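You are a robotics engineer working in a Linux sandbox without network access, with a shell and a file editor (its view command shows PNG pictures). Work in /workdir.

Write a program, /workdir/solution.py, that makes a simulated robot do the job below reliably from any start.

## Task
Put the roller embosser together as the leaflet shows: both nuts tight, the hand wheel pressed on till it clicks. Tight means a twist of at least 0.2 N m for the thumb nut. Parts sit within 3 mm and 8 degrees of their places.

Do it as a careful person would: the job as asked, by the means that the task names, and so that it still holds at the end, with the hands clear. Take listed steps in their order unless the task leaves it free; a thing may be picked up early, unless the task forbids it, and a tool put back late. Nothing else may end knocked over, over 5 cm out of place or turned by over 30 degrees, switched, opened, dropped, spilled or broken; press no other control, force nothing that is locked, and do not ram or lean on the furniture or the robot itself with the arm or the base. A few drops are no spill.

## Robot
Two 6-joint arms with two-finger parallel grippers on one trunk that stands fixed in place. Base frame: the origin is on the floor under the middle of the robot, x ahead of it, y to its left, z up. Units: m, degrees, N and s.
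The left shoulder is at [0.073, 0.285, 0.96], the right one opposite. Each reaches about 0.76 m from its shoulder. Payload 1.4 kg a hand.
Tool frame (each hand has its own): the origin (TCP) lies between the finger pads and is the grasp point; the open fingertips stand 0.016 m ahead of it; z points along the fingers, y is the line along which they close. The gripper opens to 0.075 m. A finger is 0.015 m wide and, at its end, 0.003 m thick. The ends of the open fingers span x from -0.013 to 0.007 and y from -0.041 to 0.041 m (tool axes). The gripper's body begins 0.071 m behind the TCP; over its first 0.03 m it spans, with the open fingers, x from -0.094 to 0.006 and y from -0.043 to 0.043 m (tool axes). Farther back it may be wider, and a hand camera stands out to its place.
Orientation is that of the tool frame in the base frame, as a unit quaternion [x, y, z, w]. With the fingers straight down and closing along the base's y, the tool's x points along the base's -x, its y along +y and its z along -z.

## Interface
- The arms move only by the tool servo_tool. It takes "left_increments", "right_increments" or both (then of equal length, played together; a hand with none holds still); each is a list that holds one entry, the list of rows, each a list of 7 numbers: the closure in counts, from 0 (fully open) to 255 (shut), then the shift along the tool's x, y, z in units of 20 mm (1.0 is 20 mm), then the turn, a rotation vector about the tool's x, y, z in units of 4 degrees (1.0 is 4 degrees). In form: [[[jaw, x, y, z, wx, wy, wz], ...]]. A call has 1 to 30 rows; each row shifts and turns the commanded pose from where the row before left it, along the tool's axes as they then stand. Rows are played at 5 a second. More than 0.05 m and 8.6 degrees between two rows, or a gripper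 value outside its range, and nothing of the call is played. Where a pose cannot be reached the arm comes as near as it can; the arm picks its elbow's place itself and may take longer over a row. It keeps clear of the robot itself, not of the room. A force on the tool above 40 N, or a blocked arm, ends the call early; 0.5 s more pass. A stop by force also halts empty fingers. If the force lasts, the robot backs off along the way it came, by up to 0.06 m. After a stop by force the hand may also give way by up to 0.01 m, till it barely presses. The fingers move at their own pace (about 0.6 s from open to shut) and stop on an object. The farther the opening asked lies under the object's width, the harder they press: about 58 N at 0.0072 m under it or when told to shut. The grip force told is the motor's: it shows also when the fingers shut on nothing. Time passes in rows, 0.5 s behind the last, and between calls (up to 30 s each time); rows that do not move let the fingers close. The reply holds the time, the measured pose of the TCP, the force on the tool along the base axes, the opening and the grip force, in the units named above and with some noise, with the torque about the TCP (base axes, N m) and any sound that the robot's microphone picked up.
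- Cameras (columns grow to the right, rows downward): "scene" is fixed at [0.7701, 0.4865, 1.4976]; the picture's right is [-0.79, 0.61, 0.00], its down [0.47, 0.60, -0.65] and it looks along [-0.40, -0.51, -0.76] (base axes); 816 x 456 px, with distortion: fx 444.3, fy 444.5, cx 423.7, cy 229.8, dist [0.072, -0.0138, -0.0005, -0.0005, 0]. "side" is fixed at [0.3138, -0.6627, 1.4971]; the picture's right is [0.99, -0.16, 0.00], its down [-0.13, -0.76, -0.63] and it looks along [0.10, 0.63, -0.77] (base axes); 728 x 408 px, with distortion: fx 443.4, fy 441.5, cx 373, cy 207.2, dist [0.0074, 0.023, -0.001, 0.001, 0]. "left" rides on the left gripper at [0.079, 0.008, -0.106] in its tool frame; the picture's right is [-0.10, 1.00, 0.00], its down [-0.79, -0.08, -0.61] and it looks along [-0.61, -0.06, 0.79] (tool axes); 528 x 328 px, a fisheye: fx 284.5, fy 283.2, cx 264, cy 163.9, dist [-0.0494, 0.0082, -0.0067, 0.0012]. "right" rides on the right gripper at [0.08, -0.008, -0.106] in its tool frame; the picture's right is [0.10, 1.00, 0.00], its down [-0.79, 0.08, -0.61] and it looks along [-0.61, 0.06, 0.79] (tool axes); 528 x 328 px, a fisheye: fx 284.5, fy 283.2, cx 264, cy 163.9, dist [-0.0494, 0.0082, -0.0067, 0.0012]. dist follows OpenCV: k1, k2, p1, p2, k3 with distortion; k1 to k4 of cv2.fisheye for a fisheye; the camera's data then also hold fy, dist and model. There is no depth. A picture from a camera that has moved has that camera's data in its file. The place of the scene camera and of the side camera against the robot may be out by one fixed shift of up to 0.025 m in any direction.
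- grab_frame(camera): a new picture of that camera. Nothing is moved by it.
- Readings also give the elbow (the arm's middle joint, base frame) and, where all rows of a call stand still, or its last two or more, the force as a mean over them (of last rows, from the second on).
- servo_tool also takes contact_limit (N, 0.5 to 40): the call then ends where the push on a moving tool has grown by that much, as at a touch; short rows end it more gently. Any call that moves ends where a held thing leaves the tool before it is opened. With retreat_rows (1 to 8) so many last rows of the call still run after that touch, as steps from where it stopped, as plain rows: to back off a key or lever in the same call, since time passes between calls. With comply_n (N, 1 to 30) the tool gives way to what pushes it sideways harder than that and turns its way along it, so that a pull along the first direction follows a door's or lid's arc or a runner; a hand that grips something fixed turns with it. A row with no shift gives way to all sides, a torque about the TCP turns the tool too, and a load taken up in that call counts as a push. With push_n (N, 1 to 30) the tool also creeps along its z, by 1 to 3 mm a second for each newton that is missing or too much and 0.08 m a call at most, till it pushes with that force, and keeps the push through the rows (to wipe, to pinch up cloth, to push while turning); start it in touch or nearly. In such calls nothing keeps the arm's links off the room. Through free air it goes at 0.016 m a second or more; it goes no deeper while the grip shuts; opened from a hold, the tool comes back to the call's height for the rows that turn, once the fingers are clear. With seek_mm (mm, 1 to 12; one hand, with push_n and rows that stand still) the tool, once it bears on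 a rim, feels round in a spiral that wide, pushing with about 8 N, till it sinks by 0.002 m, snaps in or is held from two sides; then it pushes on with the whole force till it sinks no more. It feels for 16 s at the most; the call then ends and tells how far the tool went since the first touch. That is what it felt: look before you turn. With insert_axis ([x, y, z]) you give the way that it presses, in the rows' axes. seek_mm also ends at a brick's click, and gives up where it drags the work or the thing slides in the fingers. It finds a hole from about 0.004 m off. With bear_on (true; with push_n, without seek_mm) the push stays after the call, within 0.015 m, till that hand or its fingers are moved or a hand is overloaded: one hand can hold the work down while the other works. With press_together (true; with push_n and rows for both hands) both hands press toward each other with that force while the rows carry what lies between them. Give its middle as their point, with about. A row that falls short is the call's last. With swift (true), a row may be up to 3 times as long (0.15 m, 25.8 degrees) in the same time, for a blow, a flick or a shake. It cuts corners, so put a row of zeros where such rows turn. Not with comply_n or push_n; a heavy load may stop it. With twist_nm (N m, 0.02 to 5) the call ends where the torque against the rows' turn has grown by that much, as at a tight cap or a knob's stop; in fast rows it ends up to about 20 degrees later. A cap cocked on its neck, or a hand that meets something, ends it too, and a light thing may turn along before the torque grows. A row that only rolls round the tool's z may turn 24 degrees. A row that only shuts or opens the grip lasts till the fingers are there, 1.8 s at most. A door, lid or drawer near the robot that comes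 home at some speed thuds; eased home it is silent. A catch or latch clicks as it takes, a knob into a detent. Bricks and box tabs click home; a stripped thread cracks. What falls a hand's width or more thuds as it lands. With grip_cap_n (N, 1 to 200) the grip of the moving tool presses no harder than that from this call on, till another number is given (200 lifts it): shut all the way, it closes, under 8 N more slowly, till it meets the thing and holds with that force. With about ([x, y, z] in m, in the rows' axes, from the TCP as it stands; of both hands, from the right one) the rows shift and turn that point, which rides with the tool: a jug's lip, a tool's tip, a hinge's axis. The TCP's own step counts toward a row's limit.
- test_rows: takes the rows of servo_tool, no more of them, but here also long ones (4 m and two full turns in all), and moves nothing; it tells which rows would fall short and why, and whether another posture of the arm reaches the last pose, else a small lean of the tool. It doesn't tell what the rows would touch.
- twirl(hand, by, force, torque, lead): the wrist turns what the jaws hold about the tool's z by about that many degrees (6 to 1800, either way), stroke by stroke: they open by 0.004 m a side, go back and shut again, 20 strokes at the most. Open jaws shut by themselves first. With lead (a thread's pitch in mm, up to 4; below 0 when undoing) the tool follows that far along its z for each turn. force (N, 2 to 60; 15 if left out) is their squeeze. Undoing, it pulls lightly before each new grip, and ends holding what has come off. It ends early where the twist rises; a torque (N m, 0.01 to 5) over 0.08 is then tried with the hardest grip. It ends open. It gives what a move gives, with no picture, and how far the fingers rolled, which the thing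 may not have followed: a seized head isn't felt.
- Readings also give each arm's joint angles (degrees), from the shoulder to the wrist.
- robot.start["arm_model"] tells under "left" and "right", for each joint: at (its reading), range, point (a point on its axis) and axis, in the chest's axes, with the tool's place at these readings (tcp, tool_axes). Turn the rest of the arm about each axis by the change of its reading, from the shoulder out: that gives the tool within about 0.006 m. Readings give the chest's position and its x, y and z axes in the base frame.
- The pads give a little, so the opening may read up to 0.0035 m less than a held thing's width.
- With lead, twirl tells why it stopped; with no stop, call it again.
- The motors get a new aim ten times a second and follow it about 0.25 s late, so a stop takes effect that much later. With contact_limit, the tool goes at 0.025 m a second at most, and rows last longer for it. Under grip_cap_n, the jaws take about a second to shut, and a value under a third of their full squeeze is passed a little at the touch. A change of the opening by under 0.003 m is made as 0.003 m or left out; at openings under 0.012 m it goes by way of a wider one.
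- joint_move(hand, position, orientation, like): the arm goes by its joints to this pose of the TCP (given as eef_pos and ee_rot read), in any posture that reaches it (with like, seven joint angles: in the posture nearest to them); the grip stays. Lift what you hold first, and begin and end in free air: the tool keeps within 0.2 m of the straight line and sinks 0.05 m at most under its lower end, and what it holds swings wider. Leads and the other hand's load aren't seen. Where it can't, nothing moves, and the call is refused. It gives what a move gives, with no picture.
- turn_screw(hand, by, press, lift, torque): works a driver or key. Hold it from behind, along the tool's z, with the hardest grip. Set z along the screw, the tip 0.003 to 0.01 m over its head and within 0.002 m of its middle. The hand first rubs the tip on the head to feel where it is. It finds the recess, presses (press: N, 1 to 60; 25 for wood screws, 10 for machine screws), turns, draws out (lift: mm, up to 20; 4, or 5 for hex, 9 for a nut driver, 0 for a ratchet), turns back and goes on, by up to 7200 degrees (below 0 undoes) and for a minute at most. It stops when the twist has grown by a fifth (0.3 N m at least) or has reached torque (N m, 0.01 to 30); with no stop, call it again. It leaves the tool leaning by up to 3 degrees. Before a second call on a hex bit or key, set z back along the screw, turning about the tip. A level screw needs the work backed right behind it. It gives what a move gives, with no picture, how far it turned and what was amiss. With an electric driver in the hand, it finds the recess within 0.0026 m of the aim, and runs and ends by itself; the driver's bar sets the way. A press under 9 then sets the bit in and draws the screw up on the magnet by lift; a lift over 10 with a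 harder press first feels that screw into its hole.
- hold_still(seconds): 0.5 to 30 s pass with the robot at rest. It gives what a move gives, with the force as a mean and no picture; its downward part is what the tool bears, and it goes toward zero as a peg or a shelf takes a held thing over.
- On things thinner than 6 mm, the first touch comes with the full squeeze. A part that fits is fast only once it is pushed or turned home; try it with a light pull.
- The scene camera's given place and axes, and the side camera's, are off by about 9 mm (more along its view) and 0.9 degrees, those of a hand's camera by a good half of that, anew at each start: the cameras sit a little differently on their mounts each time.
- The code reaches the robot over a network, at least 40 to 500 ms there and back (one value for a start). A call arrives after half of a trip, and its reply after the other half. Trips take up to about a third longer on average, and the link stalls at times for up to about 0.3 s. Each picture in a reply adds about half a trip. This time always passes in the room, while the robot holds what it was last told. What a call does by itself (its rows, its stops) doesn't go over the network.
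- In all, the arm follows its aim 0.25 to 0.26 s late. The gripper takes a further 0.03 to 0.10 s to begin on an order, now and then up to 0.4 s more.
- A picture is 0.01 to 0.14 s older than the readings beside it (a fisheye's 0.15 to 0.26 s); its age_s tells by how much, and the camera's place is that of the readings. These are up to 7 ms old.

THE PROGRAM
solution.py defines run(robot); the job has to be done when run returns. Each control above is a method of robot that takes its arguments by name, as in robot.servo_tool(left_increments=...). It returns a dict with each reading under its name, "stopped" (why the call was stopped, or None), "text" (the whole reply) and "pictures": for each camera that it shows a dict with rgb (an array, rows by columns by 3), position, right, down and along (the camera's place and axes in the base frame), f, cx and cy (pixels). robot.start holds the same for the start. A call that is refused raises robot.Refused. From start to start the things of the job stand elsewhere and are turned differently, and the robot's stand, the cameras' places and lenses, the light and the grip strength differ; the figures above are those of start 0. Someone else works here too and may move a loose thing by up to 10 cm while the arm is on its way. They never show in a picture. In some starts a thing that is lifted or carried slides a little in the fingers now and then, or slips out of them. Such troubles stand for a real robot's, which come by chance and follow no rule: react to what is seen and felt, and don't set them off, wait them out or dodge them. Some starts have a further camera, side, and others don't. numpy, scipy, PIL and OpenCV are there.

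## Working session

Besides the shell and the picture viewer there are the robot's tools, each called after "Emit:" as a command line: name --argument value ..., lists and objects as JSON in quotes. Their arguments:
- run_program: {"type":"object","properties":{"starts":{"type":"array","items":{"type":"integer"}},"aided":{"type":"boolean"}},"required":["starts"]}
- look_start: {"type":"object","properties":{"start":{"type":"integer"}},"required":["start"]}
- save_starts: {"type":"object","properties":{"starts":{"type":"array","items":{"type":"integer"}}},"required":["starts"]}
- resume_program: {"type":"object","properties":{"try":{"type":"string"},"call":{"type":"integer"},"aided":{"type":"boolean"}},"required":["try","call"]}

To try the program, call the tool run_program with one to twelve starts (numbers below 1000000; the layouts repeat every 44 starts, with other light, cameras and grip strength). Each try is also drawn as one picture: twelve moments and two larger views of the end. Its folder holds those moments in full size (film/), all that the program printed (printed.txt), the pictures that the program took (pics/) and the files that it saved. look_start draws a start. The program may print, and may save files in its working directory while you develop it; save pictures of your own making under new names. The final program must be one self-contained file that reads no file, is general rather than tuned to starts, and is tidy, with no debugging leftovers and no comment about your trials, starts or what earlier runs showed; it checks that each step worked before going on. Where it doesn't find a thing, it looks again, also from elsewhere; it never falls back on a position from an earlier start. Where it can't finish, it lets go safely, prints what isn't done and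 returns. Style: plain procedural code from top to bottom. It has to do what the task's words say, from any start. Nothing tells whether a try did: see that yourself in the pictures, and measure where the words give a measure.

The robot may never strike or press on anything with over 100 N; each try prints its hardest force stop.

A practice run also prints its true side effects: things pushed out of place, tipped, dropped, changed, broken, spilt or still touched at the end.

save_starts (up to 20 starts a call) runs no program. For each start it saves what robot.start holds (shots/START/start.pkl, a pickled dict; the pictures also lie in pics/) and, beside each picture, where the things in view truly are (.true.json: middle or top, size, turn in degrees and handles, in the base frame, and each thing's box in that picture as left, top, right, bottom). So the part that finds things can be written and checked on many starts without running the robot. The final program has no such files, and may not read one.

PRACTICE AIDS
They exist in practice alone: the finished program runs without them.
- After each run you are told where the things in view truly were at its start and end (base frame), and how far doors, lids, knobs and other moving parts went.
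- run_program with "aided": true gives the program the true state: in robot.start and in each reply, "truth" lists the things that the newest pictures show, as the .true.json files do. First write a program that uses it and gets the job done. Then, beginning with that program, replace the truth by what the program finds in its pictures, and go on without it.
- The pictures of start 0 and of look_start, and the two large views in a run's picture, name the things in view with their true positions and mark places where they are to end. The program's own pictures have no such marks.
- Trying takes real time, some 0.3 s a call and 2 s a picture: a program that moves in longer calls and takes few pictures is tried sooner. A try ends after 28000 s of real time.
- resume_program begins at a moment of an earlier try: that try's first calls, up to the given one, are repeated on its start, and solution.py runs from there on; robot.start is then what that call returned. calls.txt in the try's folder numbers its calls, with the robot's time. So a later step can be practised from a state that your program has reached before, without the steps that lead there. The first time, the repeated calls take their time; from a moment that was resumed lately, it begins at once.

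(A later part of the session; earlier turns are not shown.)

```bash
cd /workdir; wc -l src/*.py tools/*.py; cat src/a_geom.py src/c_arm.py src/h_robot.py
```

```text
   189 src/a_geom.py
   102 src/b_track.py
    93 src/c_arm.py
   103 src/d_parts.py
   188 src/e_fit.py
    93 src/f_find.py
   265 src/g_detect.py
   199 src/h_robot.py
   156 src/j_survey.py
   312 src/k_plan.py
   186 src/l_handle.py
   153 src/m_frame.py
   159 src/m_seat.py
    67 src/n_check.py
    89 src/n_nuts.py
    43 src/o_wheel.py
    84 src/p_build.py
    30 tools/cam.py
     9 tools/crop.py
    35 tools/dev.py
    41 tools/dev2.py
    10 tools/ed.py
    91 tools/hooks.py
     5 tools/lib.py
    67 tools/live.py
    58 tools/off.py
    12 tools/sheet.py
    12 tools/truth.py
    22 tools/vw.py
  2873 total
import cv2
import numpy as np
from scipy.optimize import least_squares
from scipy.spatial import ConvexHull
from scipy.spatial.transform import Rotation

MM = 0.001
BEVEL = 0.8 * MM
X, Y, Z = np.eye(3)


# ---------------------------------------------------------------- poses (4 x 4 matrices)

def pose(rotation=None, position=(0, 0, 0)):
    result = np.eye(4)
    if rotation is not None:
        result[:3, :3] = rotation
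    result[:3, 3] = position
    return result


def shift(x=0.0, y=0.0, z=0.0):
    return pose(None, (x, y, z))


def spin(rotation_vector):
    return cv2.Rodrigues(np.asarray(rotation_vector, float))[0]


def turn(axis, degrees):
    return pose(spin(np.asarray(axis) * np.radians(degrees)))


def spin_of(rotation):
    return Rotation.from_matrix(rotation[:3, :3]).as_rotvec()


def inverse(a):
    return pose(a[:3, :3].T, -a[:3, :3].T @ a[:3, 3])


def apply(a, points):
    return np.asarray(points) @ a[:3, :3].T + a[:3, 3]


def unit(vectors):
    return vectors / np.maximum(np.linalg.norm(vectors, axis=-1, keepdims=True), 1e-12)


def nudged(a, step, pivot=None):
    """Pose a, shifted by step[:3] and turned by step[3:] about the pivot (its own origin by default)."""
    pivot = a[:3, 3] if pivot is None else pivot
    rotation = spin(step[3:6])
    return pose(rotation @ a[:3, :3], pivot + rotation @ (a[:3, 3] - pivot) + step[:3])


def gap(a, b, pivot=None):
    """The step that takes pose a to pose b, as nudged takes it."""
    pivot = a[:3, 3] if pivot is None else pivot
    change = b @ inverse(a)
    return np.r_[apply(change, pivot) - pivot, spin_of(change)]


def apart(a, b):
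    """Distance (m) and angle (degrees) between two poses."""
    step = gap(a, b)
    return np.linalg.norm(step[:3]), np.degrees(np.linalg.norm(step[3:]))


def angle_between(u, v):
    return np.degrees(np.arccos(np.clip(unit(u) @ unit(v), -1, 1)))


def heading(vector):
    return np.degrees(np.arctan2(vector[1], vector[0]))


def skew(v):
    return np.array([[0, -v[2], v[1]], [v[2], 0, -v[0]], [-v[1], v[0], 0.0]])


# ---------------------------------------------------------------- shapes made of boxes and rods

def hull_planes(corners):
    return np.unique(ConvexHull(corners).equations.round(7), axis=0)


def distance_to(pieces, points):
    """How far (at least) each point is from the nearest of the convex pieces; below 0 inside one."""
    return np.min([(points @ planes[:, :3].T + planes[:, 3]).max(-1) for planes in pieces], axis=0)


def blocked(pieces, points, eye, margin=-0.12 * MM, spared=0.0):
    """Which points have a convex piece, grown by the margin, between them and the eye and not just next to them."""
    found = np.zeros(len(points), bool)
    least = spared / np.linalg.norm(points - eye, axis=1)
    for planes in pieces:
        start = planes[:, :3] @ points.T + (planes[:, 3:] - margin)
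        slope = (planes[:, :3] @ eye + planes[:, 3] - margin)[:, None] - start
        slope[np.abs(slope) < 1e-12] = 1e-12
        where = -start / slope
        found |= np.maximum(np.where(slope < 0, where, 0).max(0), least) < np.where(slope > 0, where, 1).min(0)
    return found


def circle(axis, centre, radius, count):
    """Points on a circle round a coordinate axis, and their tangents."""
    u, v = np.eye(3)[(axis + 1) % 3], np.eye(3)[(axis + 2) % 3]
    angles = (np.arange(count)[:, None] + 0.5) * 2 * np.pi / count
    return centre + radius * (np.cos(angles) * u + np.sin(angles) * v), np.cos(angles) * v - np.sin(angles) * u


def spaced(low, high, step):
    count = max(1, int(round((high - low) / step)))
    return low + (np.arange(count) + 0.5) * (high - low) / count


def make_shape(boxes=(), rods=(), holes=(), step=1.0):
    """Boxes (x0, x1, y0, y1, z0, z1), rods (axis, start, length, radius), holes (axis, centre, radius), in mm."""
    boxes = [np.sort(np.reshape(box, (3, 2)) * MM, axis=1) for box in boxes]
    rods = [(axis, np.array(start) * MM, length * MM, radius * MM) for axis, start, length, radius in rods]
    step *= MM
    corners = [np.stack(np.meshgrid(*box), -1).reshape(-1, 3) for box in boxes]
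    corners += [np.vstack([circle(axis, start + end * np.eye(3)[axis], radius, 16 + int(radius / MM))[0] for end in (0, length)])
                for axis, start, length, radius in rods]
    pieces = [hull_planes(c) for c in corners]
    points, tangents, asides, skin, normals = [], [], [], [], []
    for box in boxes:
        for axis in range(3):
            u, v = (axis + 1) % 3, (axis + 2) % 3
            for a in box[u]:
                for b in box[v]:
                    line = np.zeros((len(spaced(*box[axis], step)), 3))
                    line[:, axis], line[:, u], line[:, v] = spaced(*box[axis], step), a, b
                    points.append(line)
                    tangents.append(np.eye(3)[[axis] * len(line)])
                    asides.append(np.eye(3)[[u] * len(line)])
            for side, outward in zip(box[axis], (-1, 1)):
                grid = np.stack(np.meshgrid(spaced(*box[u], 2 * step), spaced(*box[v], 2 * step)), -1).reshape(-1, 2)
                face = np.full((len(grid), 3), side)
                face[:, [u, v]] = grid
                skin.append(face)
                normals.append(outward * np.eye(3)[[axis] * len(face)])
    for axis, start, length, radius in rods:
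        along = np.eye(3)[axis]
        for end, outward in ((0, -1), (length, 1)):
            ring, tangent = circle(axis, start + end * along, radius, max(12, int(6.3 * radius / step)))
            points.append(ring)
            tangents.append(tangent)
            asides.append(np.tile(along, (len(ring), 1)))
            for share in (0.5, 0.8):
                skin.append(circle(axis, start + end * along, share * radius, max(6, int(2 * radius / step)))[0])
                normals.append(np.tile(outward * along, (len(skin[-1]), 1)))
        for place in spaced(0, length, 2 * step):
            ring, tangent = circle(axis, start + place * along, radius, max(8, int(3 * radius / step)))
            skin.append(ring)
            normals.append(np.cross(tangent, along))
    points, tangents, asides = np.vstack(points), np.vstack(tangents), np.vstack(asides)
    across = np.cross(tangents, asides)
    quarters = np.array([a * asides + b * across for a in (-1, 1) for b in (-1, 1)])
    filled = np.array([distance_to(pieces, points + 0.25 * MM * quarter) < 0 for quarter in quarters])
    outward = -(quarters * filled[:, :, None]).sum(0) * (filled.sum(0) == 1)[:, None]
    points, tangents, outward = [values[filled.sum(0) % 2 == 1] for values in (points, tangents, outward)]
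    for axis, centre, radius in holes:
        ring, tangent = circle(axis, np.array(centre) * MM, radius * MM, 20)
        points, tangents, outward = np.vstack([points, ring]), np.vstack([tangents, tangent]), np.vstack([outward, 0 * ring])
    skin, normals = np.vstack(skin), np.vstack(normals)
    bare = distance_to(pieces, skin + 0.3 * MM * normals) > 0
    return {"pieces": pieces, "points": points, "tangents": tangents, "outward": outward, "rods": rods, "step": step,
            "corners": np.vstack(corners), "radius": np.linalg.norm(np.vstack(corners), axis=1).max(), "skin": skin[bare], "normals": normals[bare]}


def outline(shape, eye):
    """Points and tangents on those edges of a shape that are seen from the eye (all in the shape's frame)."""
    points, tangents = [shape["points"]], [shape["tangents"]]
    for axis, start, length, radius in shape["rods"]:
        along = np.eye(3)[axis]
        toward = (eye - start) * (1 - along)
        sine = min(radius / max(np.linalg.norm(toward), 1e-9), 1.0)
        for side in (-1, 1):
            offset = radius * (sine * unit(toward) + side * np.sqrt(1 - sine ** 2) * np.cross(along, unit(toward)))
            points.append(start + offset + spaced(0, length, shape["step"])[:, None] * along)
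            tangents.append(np.tile(along, (len(points[-1]), 1)))
    points, tangents = np.vstack(points), np.vstack(tangents)
    seen = ~blocked(shape["pieces"], points, eye)
    sideways = unit(np.cross(shape["tangents"], eye - shape["points"]))
    reach = (sideways * shape["outward"]).sum(1, keepdims=True)
    points[:len(reach)] -= BEVEL * sideways * np.sign(reach) * np.maximum(np.abs(reach) - 1, 0.29 * np.abs(reach))
    return points[seen], tangents[seen]


# ---------------------------------------------------------------- the arms' kinematics

DOWN = np.diag([-1.0, 1.0, -1.0])
SHOULDER_OUT, UPPER_ARM, WRIST = 0.020, 0.264, 0.074
FOREARM, FOREARM_KINK = np.hypot(0.245, 0.060), np.arctan2(0.060, 0.245)
HAND = np.array([0.044, 0.0, 0.1663])
# Joints: swing, shoulder, elbow, wrist pitch, wrist yaw, roll.
JOINT_LOW = np.radians([-110, -40, 36, -84, -80, -114])
JOINT_HIGH = np.radians([110, 110, 168, 84, 80, 114])
# An arm's error: offsets of the six joints, sag of shoulder, elbow and wrist, shift and tilt of its base.
USUAL_ERROR = np.r_[np.zeros(6), np.radians([0.5, 0, 1.2]), np.zeros(3), np.radians([0, -0.8])]
ERROR_SPREAD = np.r_[np.radians([0.6, 0.7, 0.8, 3.5, 2, 3, 0.5, 1.2, 0.8]), 0.03, 0.01, 0.01, np.radians([0.3, 0.5])]


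def tool_at(arm, joints):
    """Tool poses for joint angles (one set or an array of sets)."""
    swing, shoulder, elbow, pitch, yaw, roll = np.moveaxis(np.asarray(joints, float), -1, 0)
    fore, link = shoulder + elbow - FOREARM_KINK, shoulder + elbow + pitch
    out = SHOULDER_OUT + UPPER_ARM * np.sin(shoulder) + FOREARM * np.sin(fore) + WRIST * np.sin(link)
    up = UPPER_ARM * np.cos(shoulder) + FOREARM * np.cos(fore) + WRIST * np.cos(link)
    rotation = (Rotation.from_euler("ZYX", np.stack([swing, link - np.pi, yaw], -1))
                * Rotation.from_rotvec(-roll[..., None] * Z)).as_matrix() @ DOWN
    tools = np.zeros(np.shape(swing) + (4, 4))
    tools[..., :3, :3], tools[..., 3, 3] = rotation, 1
    tools[..., :3, 3] = arm["shoulder"] + np.stack([out * np.cos(swing), out * np.sin(swing), up], -1) + rotation @ HAND
    return tools


def joints_at(arm, tools):
    """Joint angles for tool poses; for a pose beyond the reach the elbow's angle goes on falling."""
    rotation = tools[..., :3, :3] @ DOWN
    x, y, up = np.moveaxis(tools[..., :3, 3] - tools[..., :3, :3] @ HAND - arm["shoulder"], -1, 0)
    swing = np.arctan2(y, x)
    cosine, sine = np.cos(swing)[..., None], np.sin(swing)[..., None]
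    ahead = cosine * rotation[..., 0, :] + sine * rotation[..., 1, :]
    aside = cosine * rotation[..., 1, :] - sine * rotation[..., 0, :]
    link = np.pi + np.arctan2(ahead[..., 2], rotation[..., 2, 2])
    out, up = np.hypot(x, y) - SHOULDER_OUT - WRIST * np.sin(link), up - WRIST * np.cos(link)
    stretch = (out ** 2 + up ** 2 - UPPER_ARM ** 2 - FOREARM ** 2) / (2 * UPPER_ARM * FOREARM)
    bend = np.arccos(np.clip(stretch, -1, 1))
    shoulder = np.arctan2(out, up) - np.arctan2(FOREARM * np.sin(bend), UPPER_ARM + FOREARM * np.cos(bend))
    elbow = bend + FOREARM_KINK
    return np.stack([swing, shoulder, elbow - 3 * np.maximum(stretch - 1, 0), link - shoulder - elbow,
                     -np.arcsin(np.clip(aside[..., 2], -1, 1)), -np.arctan2(aside[..., 0], aside[..., 1])], -1)


def joint_errors(error, joints):
    """What the readings of the joints miss: a fixed offset each, and sag under the arm's weight."""
    upper, fore, link = np.moveaxis(np.sin(np.cumsum(joints[..., 1:4], -1) - [0, FOREARM_KINK, 0]), -1, 0)
    sag = np.stack([upper + 0.6 * fore + 0.4 * link - 0.9, fore + 0.6 * link - 0.9, link - 0.3], -1) * error[6:9]
    return error[:6] + sag @ np.eye(6)[1:4]


def base_error(arm, error):
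    return nudged(np.eye(4), np.r_[error[9:14], 0], arm["shoulder"])


def true_tool(arm, read, error=None):
    """Where the tool is when it reads so."""
    error = arm["error"] if error is None else error
    joints = joints_at(arm, read)
    return base_error(arm, error) @ tool_at(arm, joints + joint_errors(error, joints))


def read_joints(arm, tools):
    """The joint readings at which the tool truly has these poses."""
    joints = joints_at(arm, inverse(base_error(arm, arm["error"])) @ tools)
    return joints - joint_errors(arm["error"], joints - arm["error"][:6])


def joint_room(arm, tools):
    """How far (degrees) the joint nearest to its end is from it, both as read and in truth."""
    both = np.stack([read_joints(arm, tools), joints_at(arm, tools)])
    return np.degrees(np.minimum(both - JOINT_LOW, JOINT_HIGH - both).min((0, -1)))


def tip_error(arm, error):
    read = tool_at(arm, np.radians([-120 * arm["shoulder"][1] / 3, 25, 90, 60, 0, 0]))
    return (true_tool(arm, read, error) - read)[:3, 3]


def usual_error(arm, wrist_offsets=(0, 0, 0)):
    error = USUAL_ERROR + np.r_[0, 0, 0, wrist_offsets, np.zeros(8)]
    error[9:12] = -tip_error(arm, error)
    return error


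def first_error_weights(arm):
    """The errors are small, and they nearly cancel at the fingertips in the middle of the work space."""
    slopes = np.transpose([tip_error(arm, step) for step in np.eye(14) * 1e-4]) * 1e4
    return np.diag(ERROR_SPREAD ** -2.0) + slopes.T @ slopes / (4 * MM) ** 2


# ---------------------------------------------------------------- moving the arms

class Trouble(Exception):
    """A step can't be done; the message says why."""


class Slip(Exception):
    """The held part has left the fingers."""


def take_in(cell, reply):
    """Notes the readings of a reply. Returns whether the call ran to its end."""
    cell["reply"] = reply
    cell["clicked"] |= any(sound in reply["text"] for sound in ("snap", "click"))
    for arm in cell["arms"]:
        hand = arm["hand"]
        arm["read"] = pose(Rotation.from_quat(reply[hand + "_ee_rot"]).as_matrix(), reply[hand + "_eef_pos"])
        arm["opening"] = reply[hand + "_grip_width"]
        if arm["held"]:
            arm["held"]["pose"] = tool_now(arm) @ arm["in hand"]
    return not reply.get("stopped")


def tool_now(arm):
    """Where the tool truly is: by the arm's error, and by what the newest picture showed beyond that."""
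    return nudged(true_tool(arm, arm["read"]), arm["beyond"])


def reading_for(arm, tool):
    return tool_at(arm, read_joints(arm, nudged(tool, -arm["beyond"])))


def rows_through(arm, readings):
    steps = [inverse(a) @ b for a, b in zip([arm["aim"]] + readings, readings)]
    jaw = float(np.clip(255 * (1 - arm["asked"] / 0.075), 0, 255))
    return [[jaw] + (step[:3, 3] / 0.02).tolist() + (np.degrees(spin_of(step)) / 4).tolist() for step in steps]


def grips(arm, width):
    """Whether the shut fingers have something of this width between them."""
    return max(width - 4.2 * MM, 0.7 * MM) < arm["opening"] < width + 2 * MM


def play(cell, paths, **options):
    """Commands arms through lists of poses, given as they are to read. Returns whether it ran to the end."""
    limits = (0.7, 25) if options.get("swift") else (0.24, 8.4)
    paths = [(arm, [step for a, b in zip([arm["aim"]] + readings, readings) for step in line(a, b, *limits)]) for arm, readings in paths]
    count = max(len(readings) for _, readings in paths)
    paths = [(arm, list(readings) + [readings[-1]] * (count - len(readings))) for arm, readings in paths]
    for first in range(0, count, 30):
        rows = {arm["hand"] + "_increments": [rows_through(arm, readings[first:first + 30])] for arm, readings in paths}
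        finished = take_in(cell, cell["robot"].servo_tool(**rows, **options))
        for arm, readings in paths:
            arm["aim"] = readings[first:first + 30][-1] if finished else arm["read"]
            if arm["held"] and ("left the tool" in str(cell["reply"]["stopped"]) or not grips(arm, arm["width"])):
                arm["held"] = None
                raise Slip()
        if not finished:
            return False
    return True


def line(start, end, speed=0.1, degrees=6):
    """Poses a row apart on the straight way, at about that speed (m/s) and with at most so many degrees a row."""
    distance, angle = apart(start, end)
    count = int(max(distance / (0.2 * speed), angle / degrees)) + 1
    return [nudged(start, gap(start, end) * (k + 1) / count) for k in range(count)]


def set_opening(cell, arm, opening, **options):
    arm["asked"] = opening
    return play(cell, [(arm, [arm["aim"]])], **options)


def take_view(cell, arm):
    reply = cell["robot"].grab_frame(camera=arm["hand"])
    return make_view(arm, reply["pictures"][arm["hand"]], arm["opening"])


def make_cell(robot):
    """The robot with its arms, the parts of the kit as far as they are known, and the fixed surroundings."""
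    arms = [{"hand": hand, "held": None, "beyond": np.zeros(6)} for hand in ("left", "right")]
    cell = {"robot": robot, "arms": arms, "things": [], "grasps": {}, "clicked": False}
    take_in(cell, robot.start)
    for arm in arms:
        swing_axis = robot.start["arm_model"][arm["hand"]]["point"][0]
        arm["shoulder"] = np.array([swing_axis[0], swing_axis[1], 0]) + robot.start["chest position"][2] * Z
        arm["error"], arm["error weights"] = usual_error(arm), first_error_weights(arm)
        arm["given mount"] = arm["mount"] = inverse(arm["read"]) @ given_pose(robot.start["pictures"][arm["hand"]])
        arm["aim"], arm["asked"] = arm["read"], arm["opening"]
    cell["blank view"] = {"rgb": robot.start["pictures"]["left"]["rgb"], "lens": robot.start["pictures"]["left"]}
    return cell


def through_joints(arm, waypoints):
    """Poses a row apart while the joints go through these sets of readings, slowly at both ends."""
    waypoints = np.vstack([joints_at(arm, arm["aim"]), waypoints])
    places = np.linspace(0, len(waypoints) - 1, 4 * len(waypoints) + 5)
    fine = np.transpose([np.interp(places, np.arange(len(waypoints)), joint) for joint in waypoints.T])
    tools = tool_at(arm, fine)
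    rows = np.cumsum([0] + [max(distance / 0.044, angle / 7.6, 1e-6) for distance, angle in map(apart, tools[:-1], tools[1:])])
    paces = np.ones(int(rows[-1] + 2.2))
    paces[0] = paces[-1] = 0.4
    marks = np.cumsum(paces) / paces.sum() * rows[-1]
    return list(tool_at(arm, np.transpose([np.interp(marks, rows, joint) for joint in fine.T])))


def needed_lift(cell, arm, tool):
    """By how much the tool has to be raised for it, and what it holds, to pass safely over everything near it."""
    points = gripper_shape(arm["asked"])["points"][::3]
    if arm["held"]:
        points = np.vstack([points, apply(arm["in hand"], arm["held"]["shape"]["points"][::8])])
    points = apply(tool, points)
    on_mat = apply(inverse(cell["mat"]["pose"]), points)
    floor = np.full(len(points), 0.035 if cell["things"] else 0.125)
    before_leaflet = (on_mat[:, 1] > -0.40) & (on_mat[:, 1] < 0.17)
    floor = np.maximum(floor, before_leaflet * np.minimum(2 * (on_mat[:, 0] - 0.158), 0.28))
    floor = np.maximum(floor, (points[:, 0] < 0.172) * (0.88 - cell["mat"]["pose"][2, 3]))
    for thing in cell["things"]:
        if thing is not arm["held"]:
            corners = thing["shape"]["corners"]
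            local = apply(inverse(thing["pose"]), points * (1, 1, 0) + thing["pose"][2, 3] * Z)
            near = np.linalg.norm(local - np.clip(local, corners.min(0), corners.max(0)), axis=1) < 0.035
            floor = np.maximum(floor, near * (apply(thing["pose"], corners)[:, 2].max() - cell["mat"]["pose"][2, 3] + 0.014))
    return max((floor - on_mat[:, 2]).max(), 0.0)


def way_to(cell, arm, tool):
    """Poses a row apart: up as far as needed, over whatever lies between, and down to the tool pose."""
    start, end = joints_at(arm, tool_now(arm)), joints_at(arm, tool)
    tools = tool_at(arm, np.linspace(start, end, int(np.degrees(np.abs(end - start).max()) / 3.5) + 3))
    lifts = np.array([needed_lift(cell, arm, one) for one in tools])
    steps = np.abs(np.subtract.outer(np.arange(len(lifts)), np.arange(len(lifts))))
    lifts = (lifts - 0.012 * np.maximum(steps - 1, 0)).max(1)
    raised = [shift(z=lift) @ tools[0] for lift in np.arange(0.015, lifts[0], 0.015)]
    raised += [shift(z=lift) @ one for lift, one in zip(lifts, tools)]
    raised += [shift(z=lift) @ tool for lift in np.arange(0, lifts[-1] + 1e-6, 0.015)[::-1]]
    return through_joints(arm, within_limits(arm, np.array(raised)))


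def within_limits(arm, tools):
    """The joint readings for these poses; a pose beyond the wrist's range is tipped about the fingertips."""
    highest = JOINT_HIGH[3] - max(joint_errors(arm["error"], np.radians([0, 30, 70, 80, 0, 0]))[3], 0) + np.radians(1)
    for _ in range(6):
        joints = read_joints(arm, tools)
        tips = np.maximum(joints[:, 3] - highest, 0) + np.maximum(JOINT_LOW[2] - np.radians(2) - joints[:, 2], 0) / 2
        tools = np.array([nudged(one, np.r_[0, 0, 0, 0.6 * tip * np.sin(swing), -0.6 * tip * np.cos(swing), 0], apply(one, 0.016 * Z))
                          for one, tip, swing in zip(tools, np.minimum(tips, 0.3), joints[:, 0])])
    return np.clip(read_joints(arm, tools), JOINT_LOW - np.radians(3), JOINT_HIGH + np.radians(3))


def cut_short(arm):
    """Whether the arm is farther from its aim than it trails in free air; the robot drops what it can't reach."""
    distance, angle = apart(arm["aim"], arm["read"])
    return distance > 0.014 or angle > 2.2


def travel(cell, arm, tool, rest=1):
    """Takes the tool to a pose over whatever lies between. Returns whether it got there."""
    for _ in range(3):
        if cut_short(arm):
            arm["aim"] = arm["read"]
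        readings = way_to(cell, arm, tool)
        arm["beyond"] = np.zeros(6)
        if play(cell, [(arm, readings + readings[-1:] * rest)]) and not cut_short(arm):
            return True
    return False


def park_joints(arm):
    return np.radians([20 * np.sign(arm["shoulder"][1]), 0, 95, 76, 0, 0])


def park(cell, arm):
    tool = true_tool(arm, tool_at(arm, park_joints(arm)))
    if apart(tool_now(arm), tool)[0] > 0.02:
        travel(cell, arm, tool, 0)


def other_arm(cell, arm):
    return cell["arms"][arm is cell["arms"][0]]


def viewpoint(cell, arm, spot, distance, aside=0, tilt=-10):
    """A tool pose from which the hand's camera sees the spot above the fingers, and what that pose costs."""
    ray = arm["mount"][:3, :3] @ unit(np.array([0, -0.3, 1]))
    headings, tilts = [grid.ravel() for grid in np.meshgrid(np.arange(-90, 91, 15), np.arange(-10, 51, 5))]
    rotations = Rotation.from_euler("ZY", np.c_[headings + heading(spot - arm["shoulder"]), -tilts], degrees=True).as_matrix() @ DOWN
    tools = np.array([pose(rotation, spot - rotation @ (arm["mount"][:3, 3] + distance * ray)) for rotation in rotations])
    costs = np.abs(tilts - tilt) + 0.4 * np.abs(headings - aside) + 30 * np.maximum(2 - joint_room(arm, tools), 0)
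    costs += 3000 * np.maximum(0.16 - np.hypot(*(tools[:, :2, 3] - arm["shoulder"][:2]).T), 0)
    eyes = tools[:, :3, :3] @ arm["mount"][:3, 3] + tools[:, :3, 3]
    costs += 60 * blocked(STAND["shape"]["pieces"], eyes, spot - 0.05 * X)
    best = np.argsort(costs)[:12]
    lifts = np.array([needed_lift(cell, arm, tools[k]) for k in best])
    choice = np.argmin(costs[best] + 500 * lifts)
    return shift(z=lifts[choice]) @ tools[best[choice]], costs[best[choice]]
```

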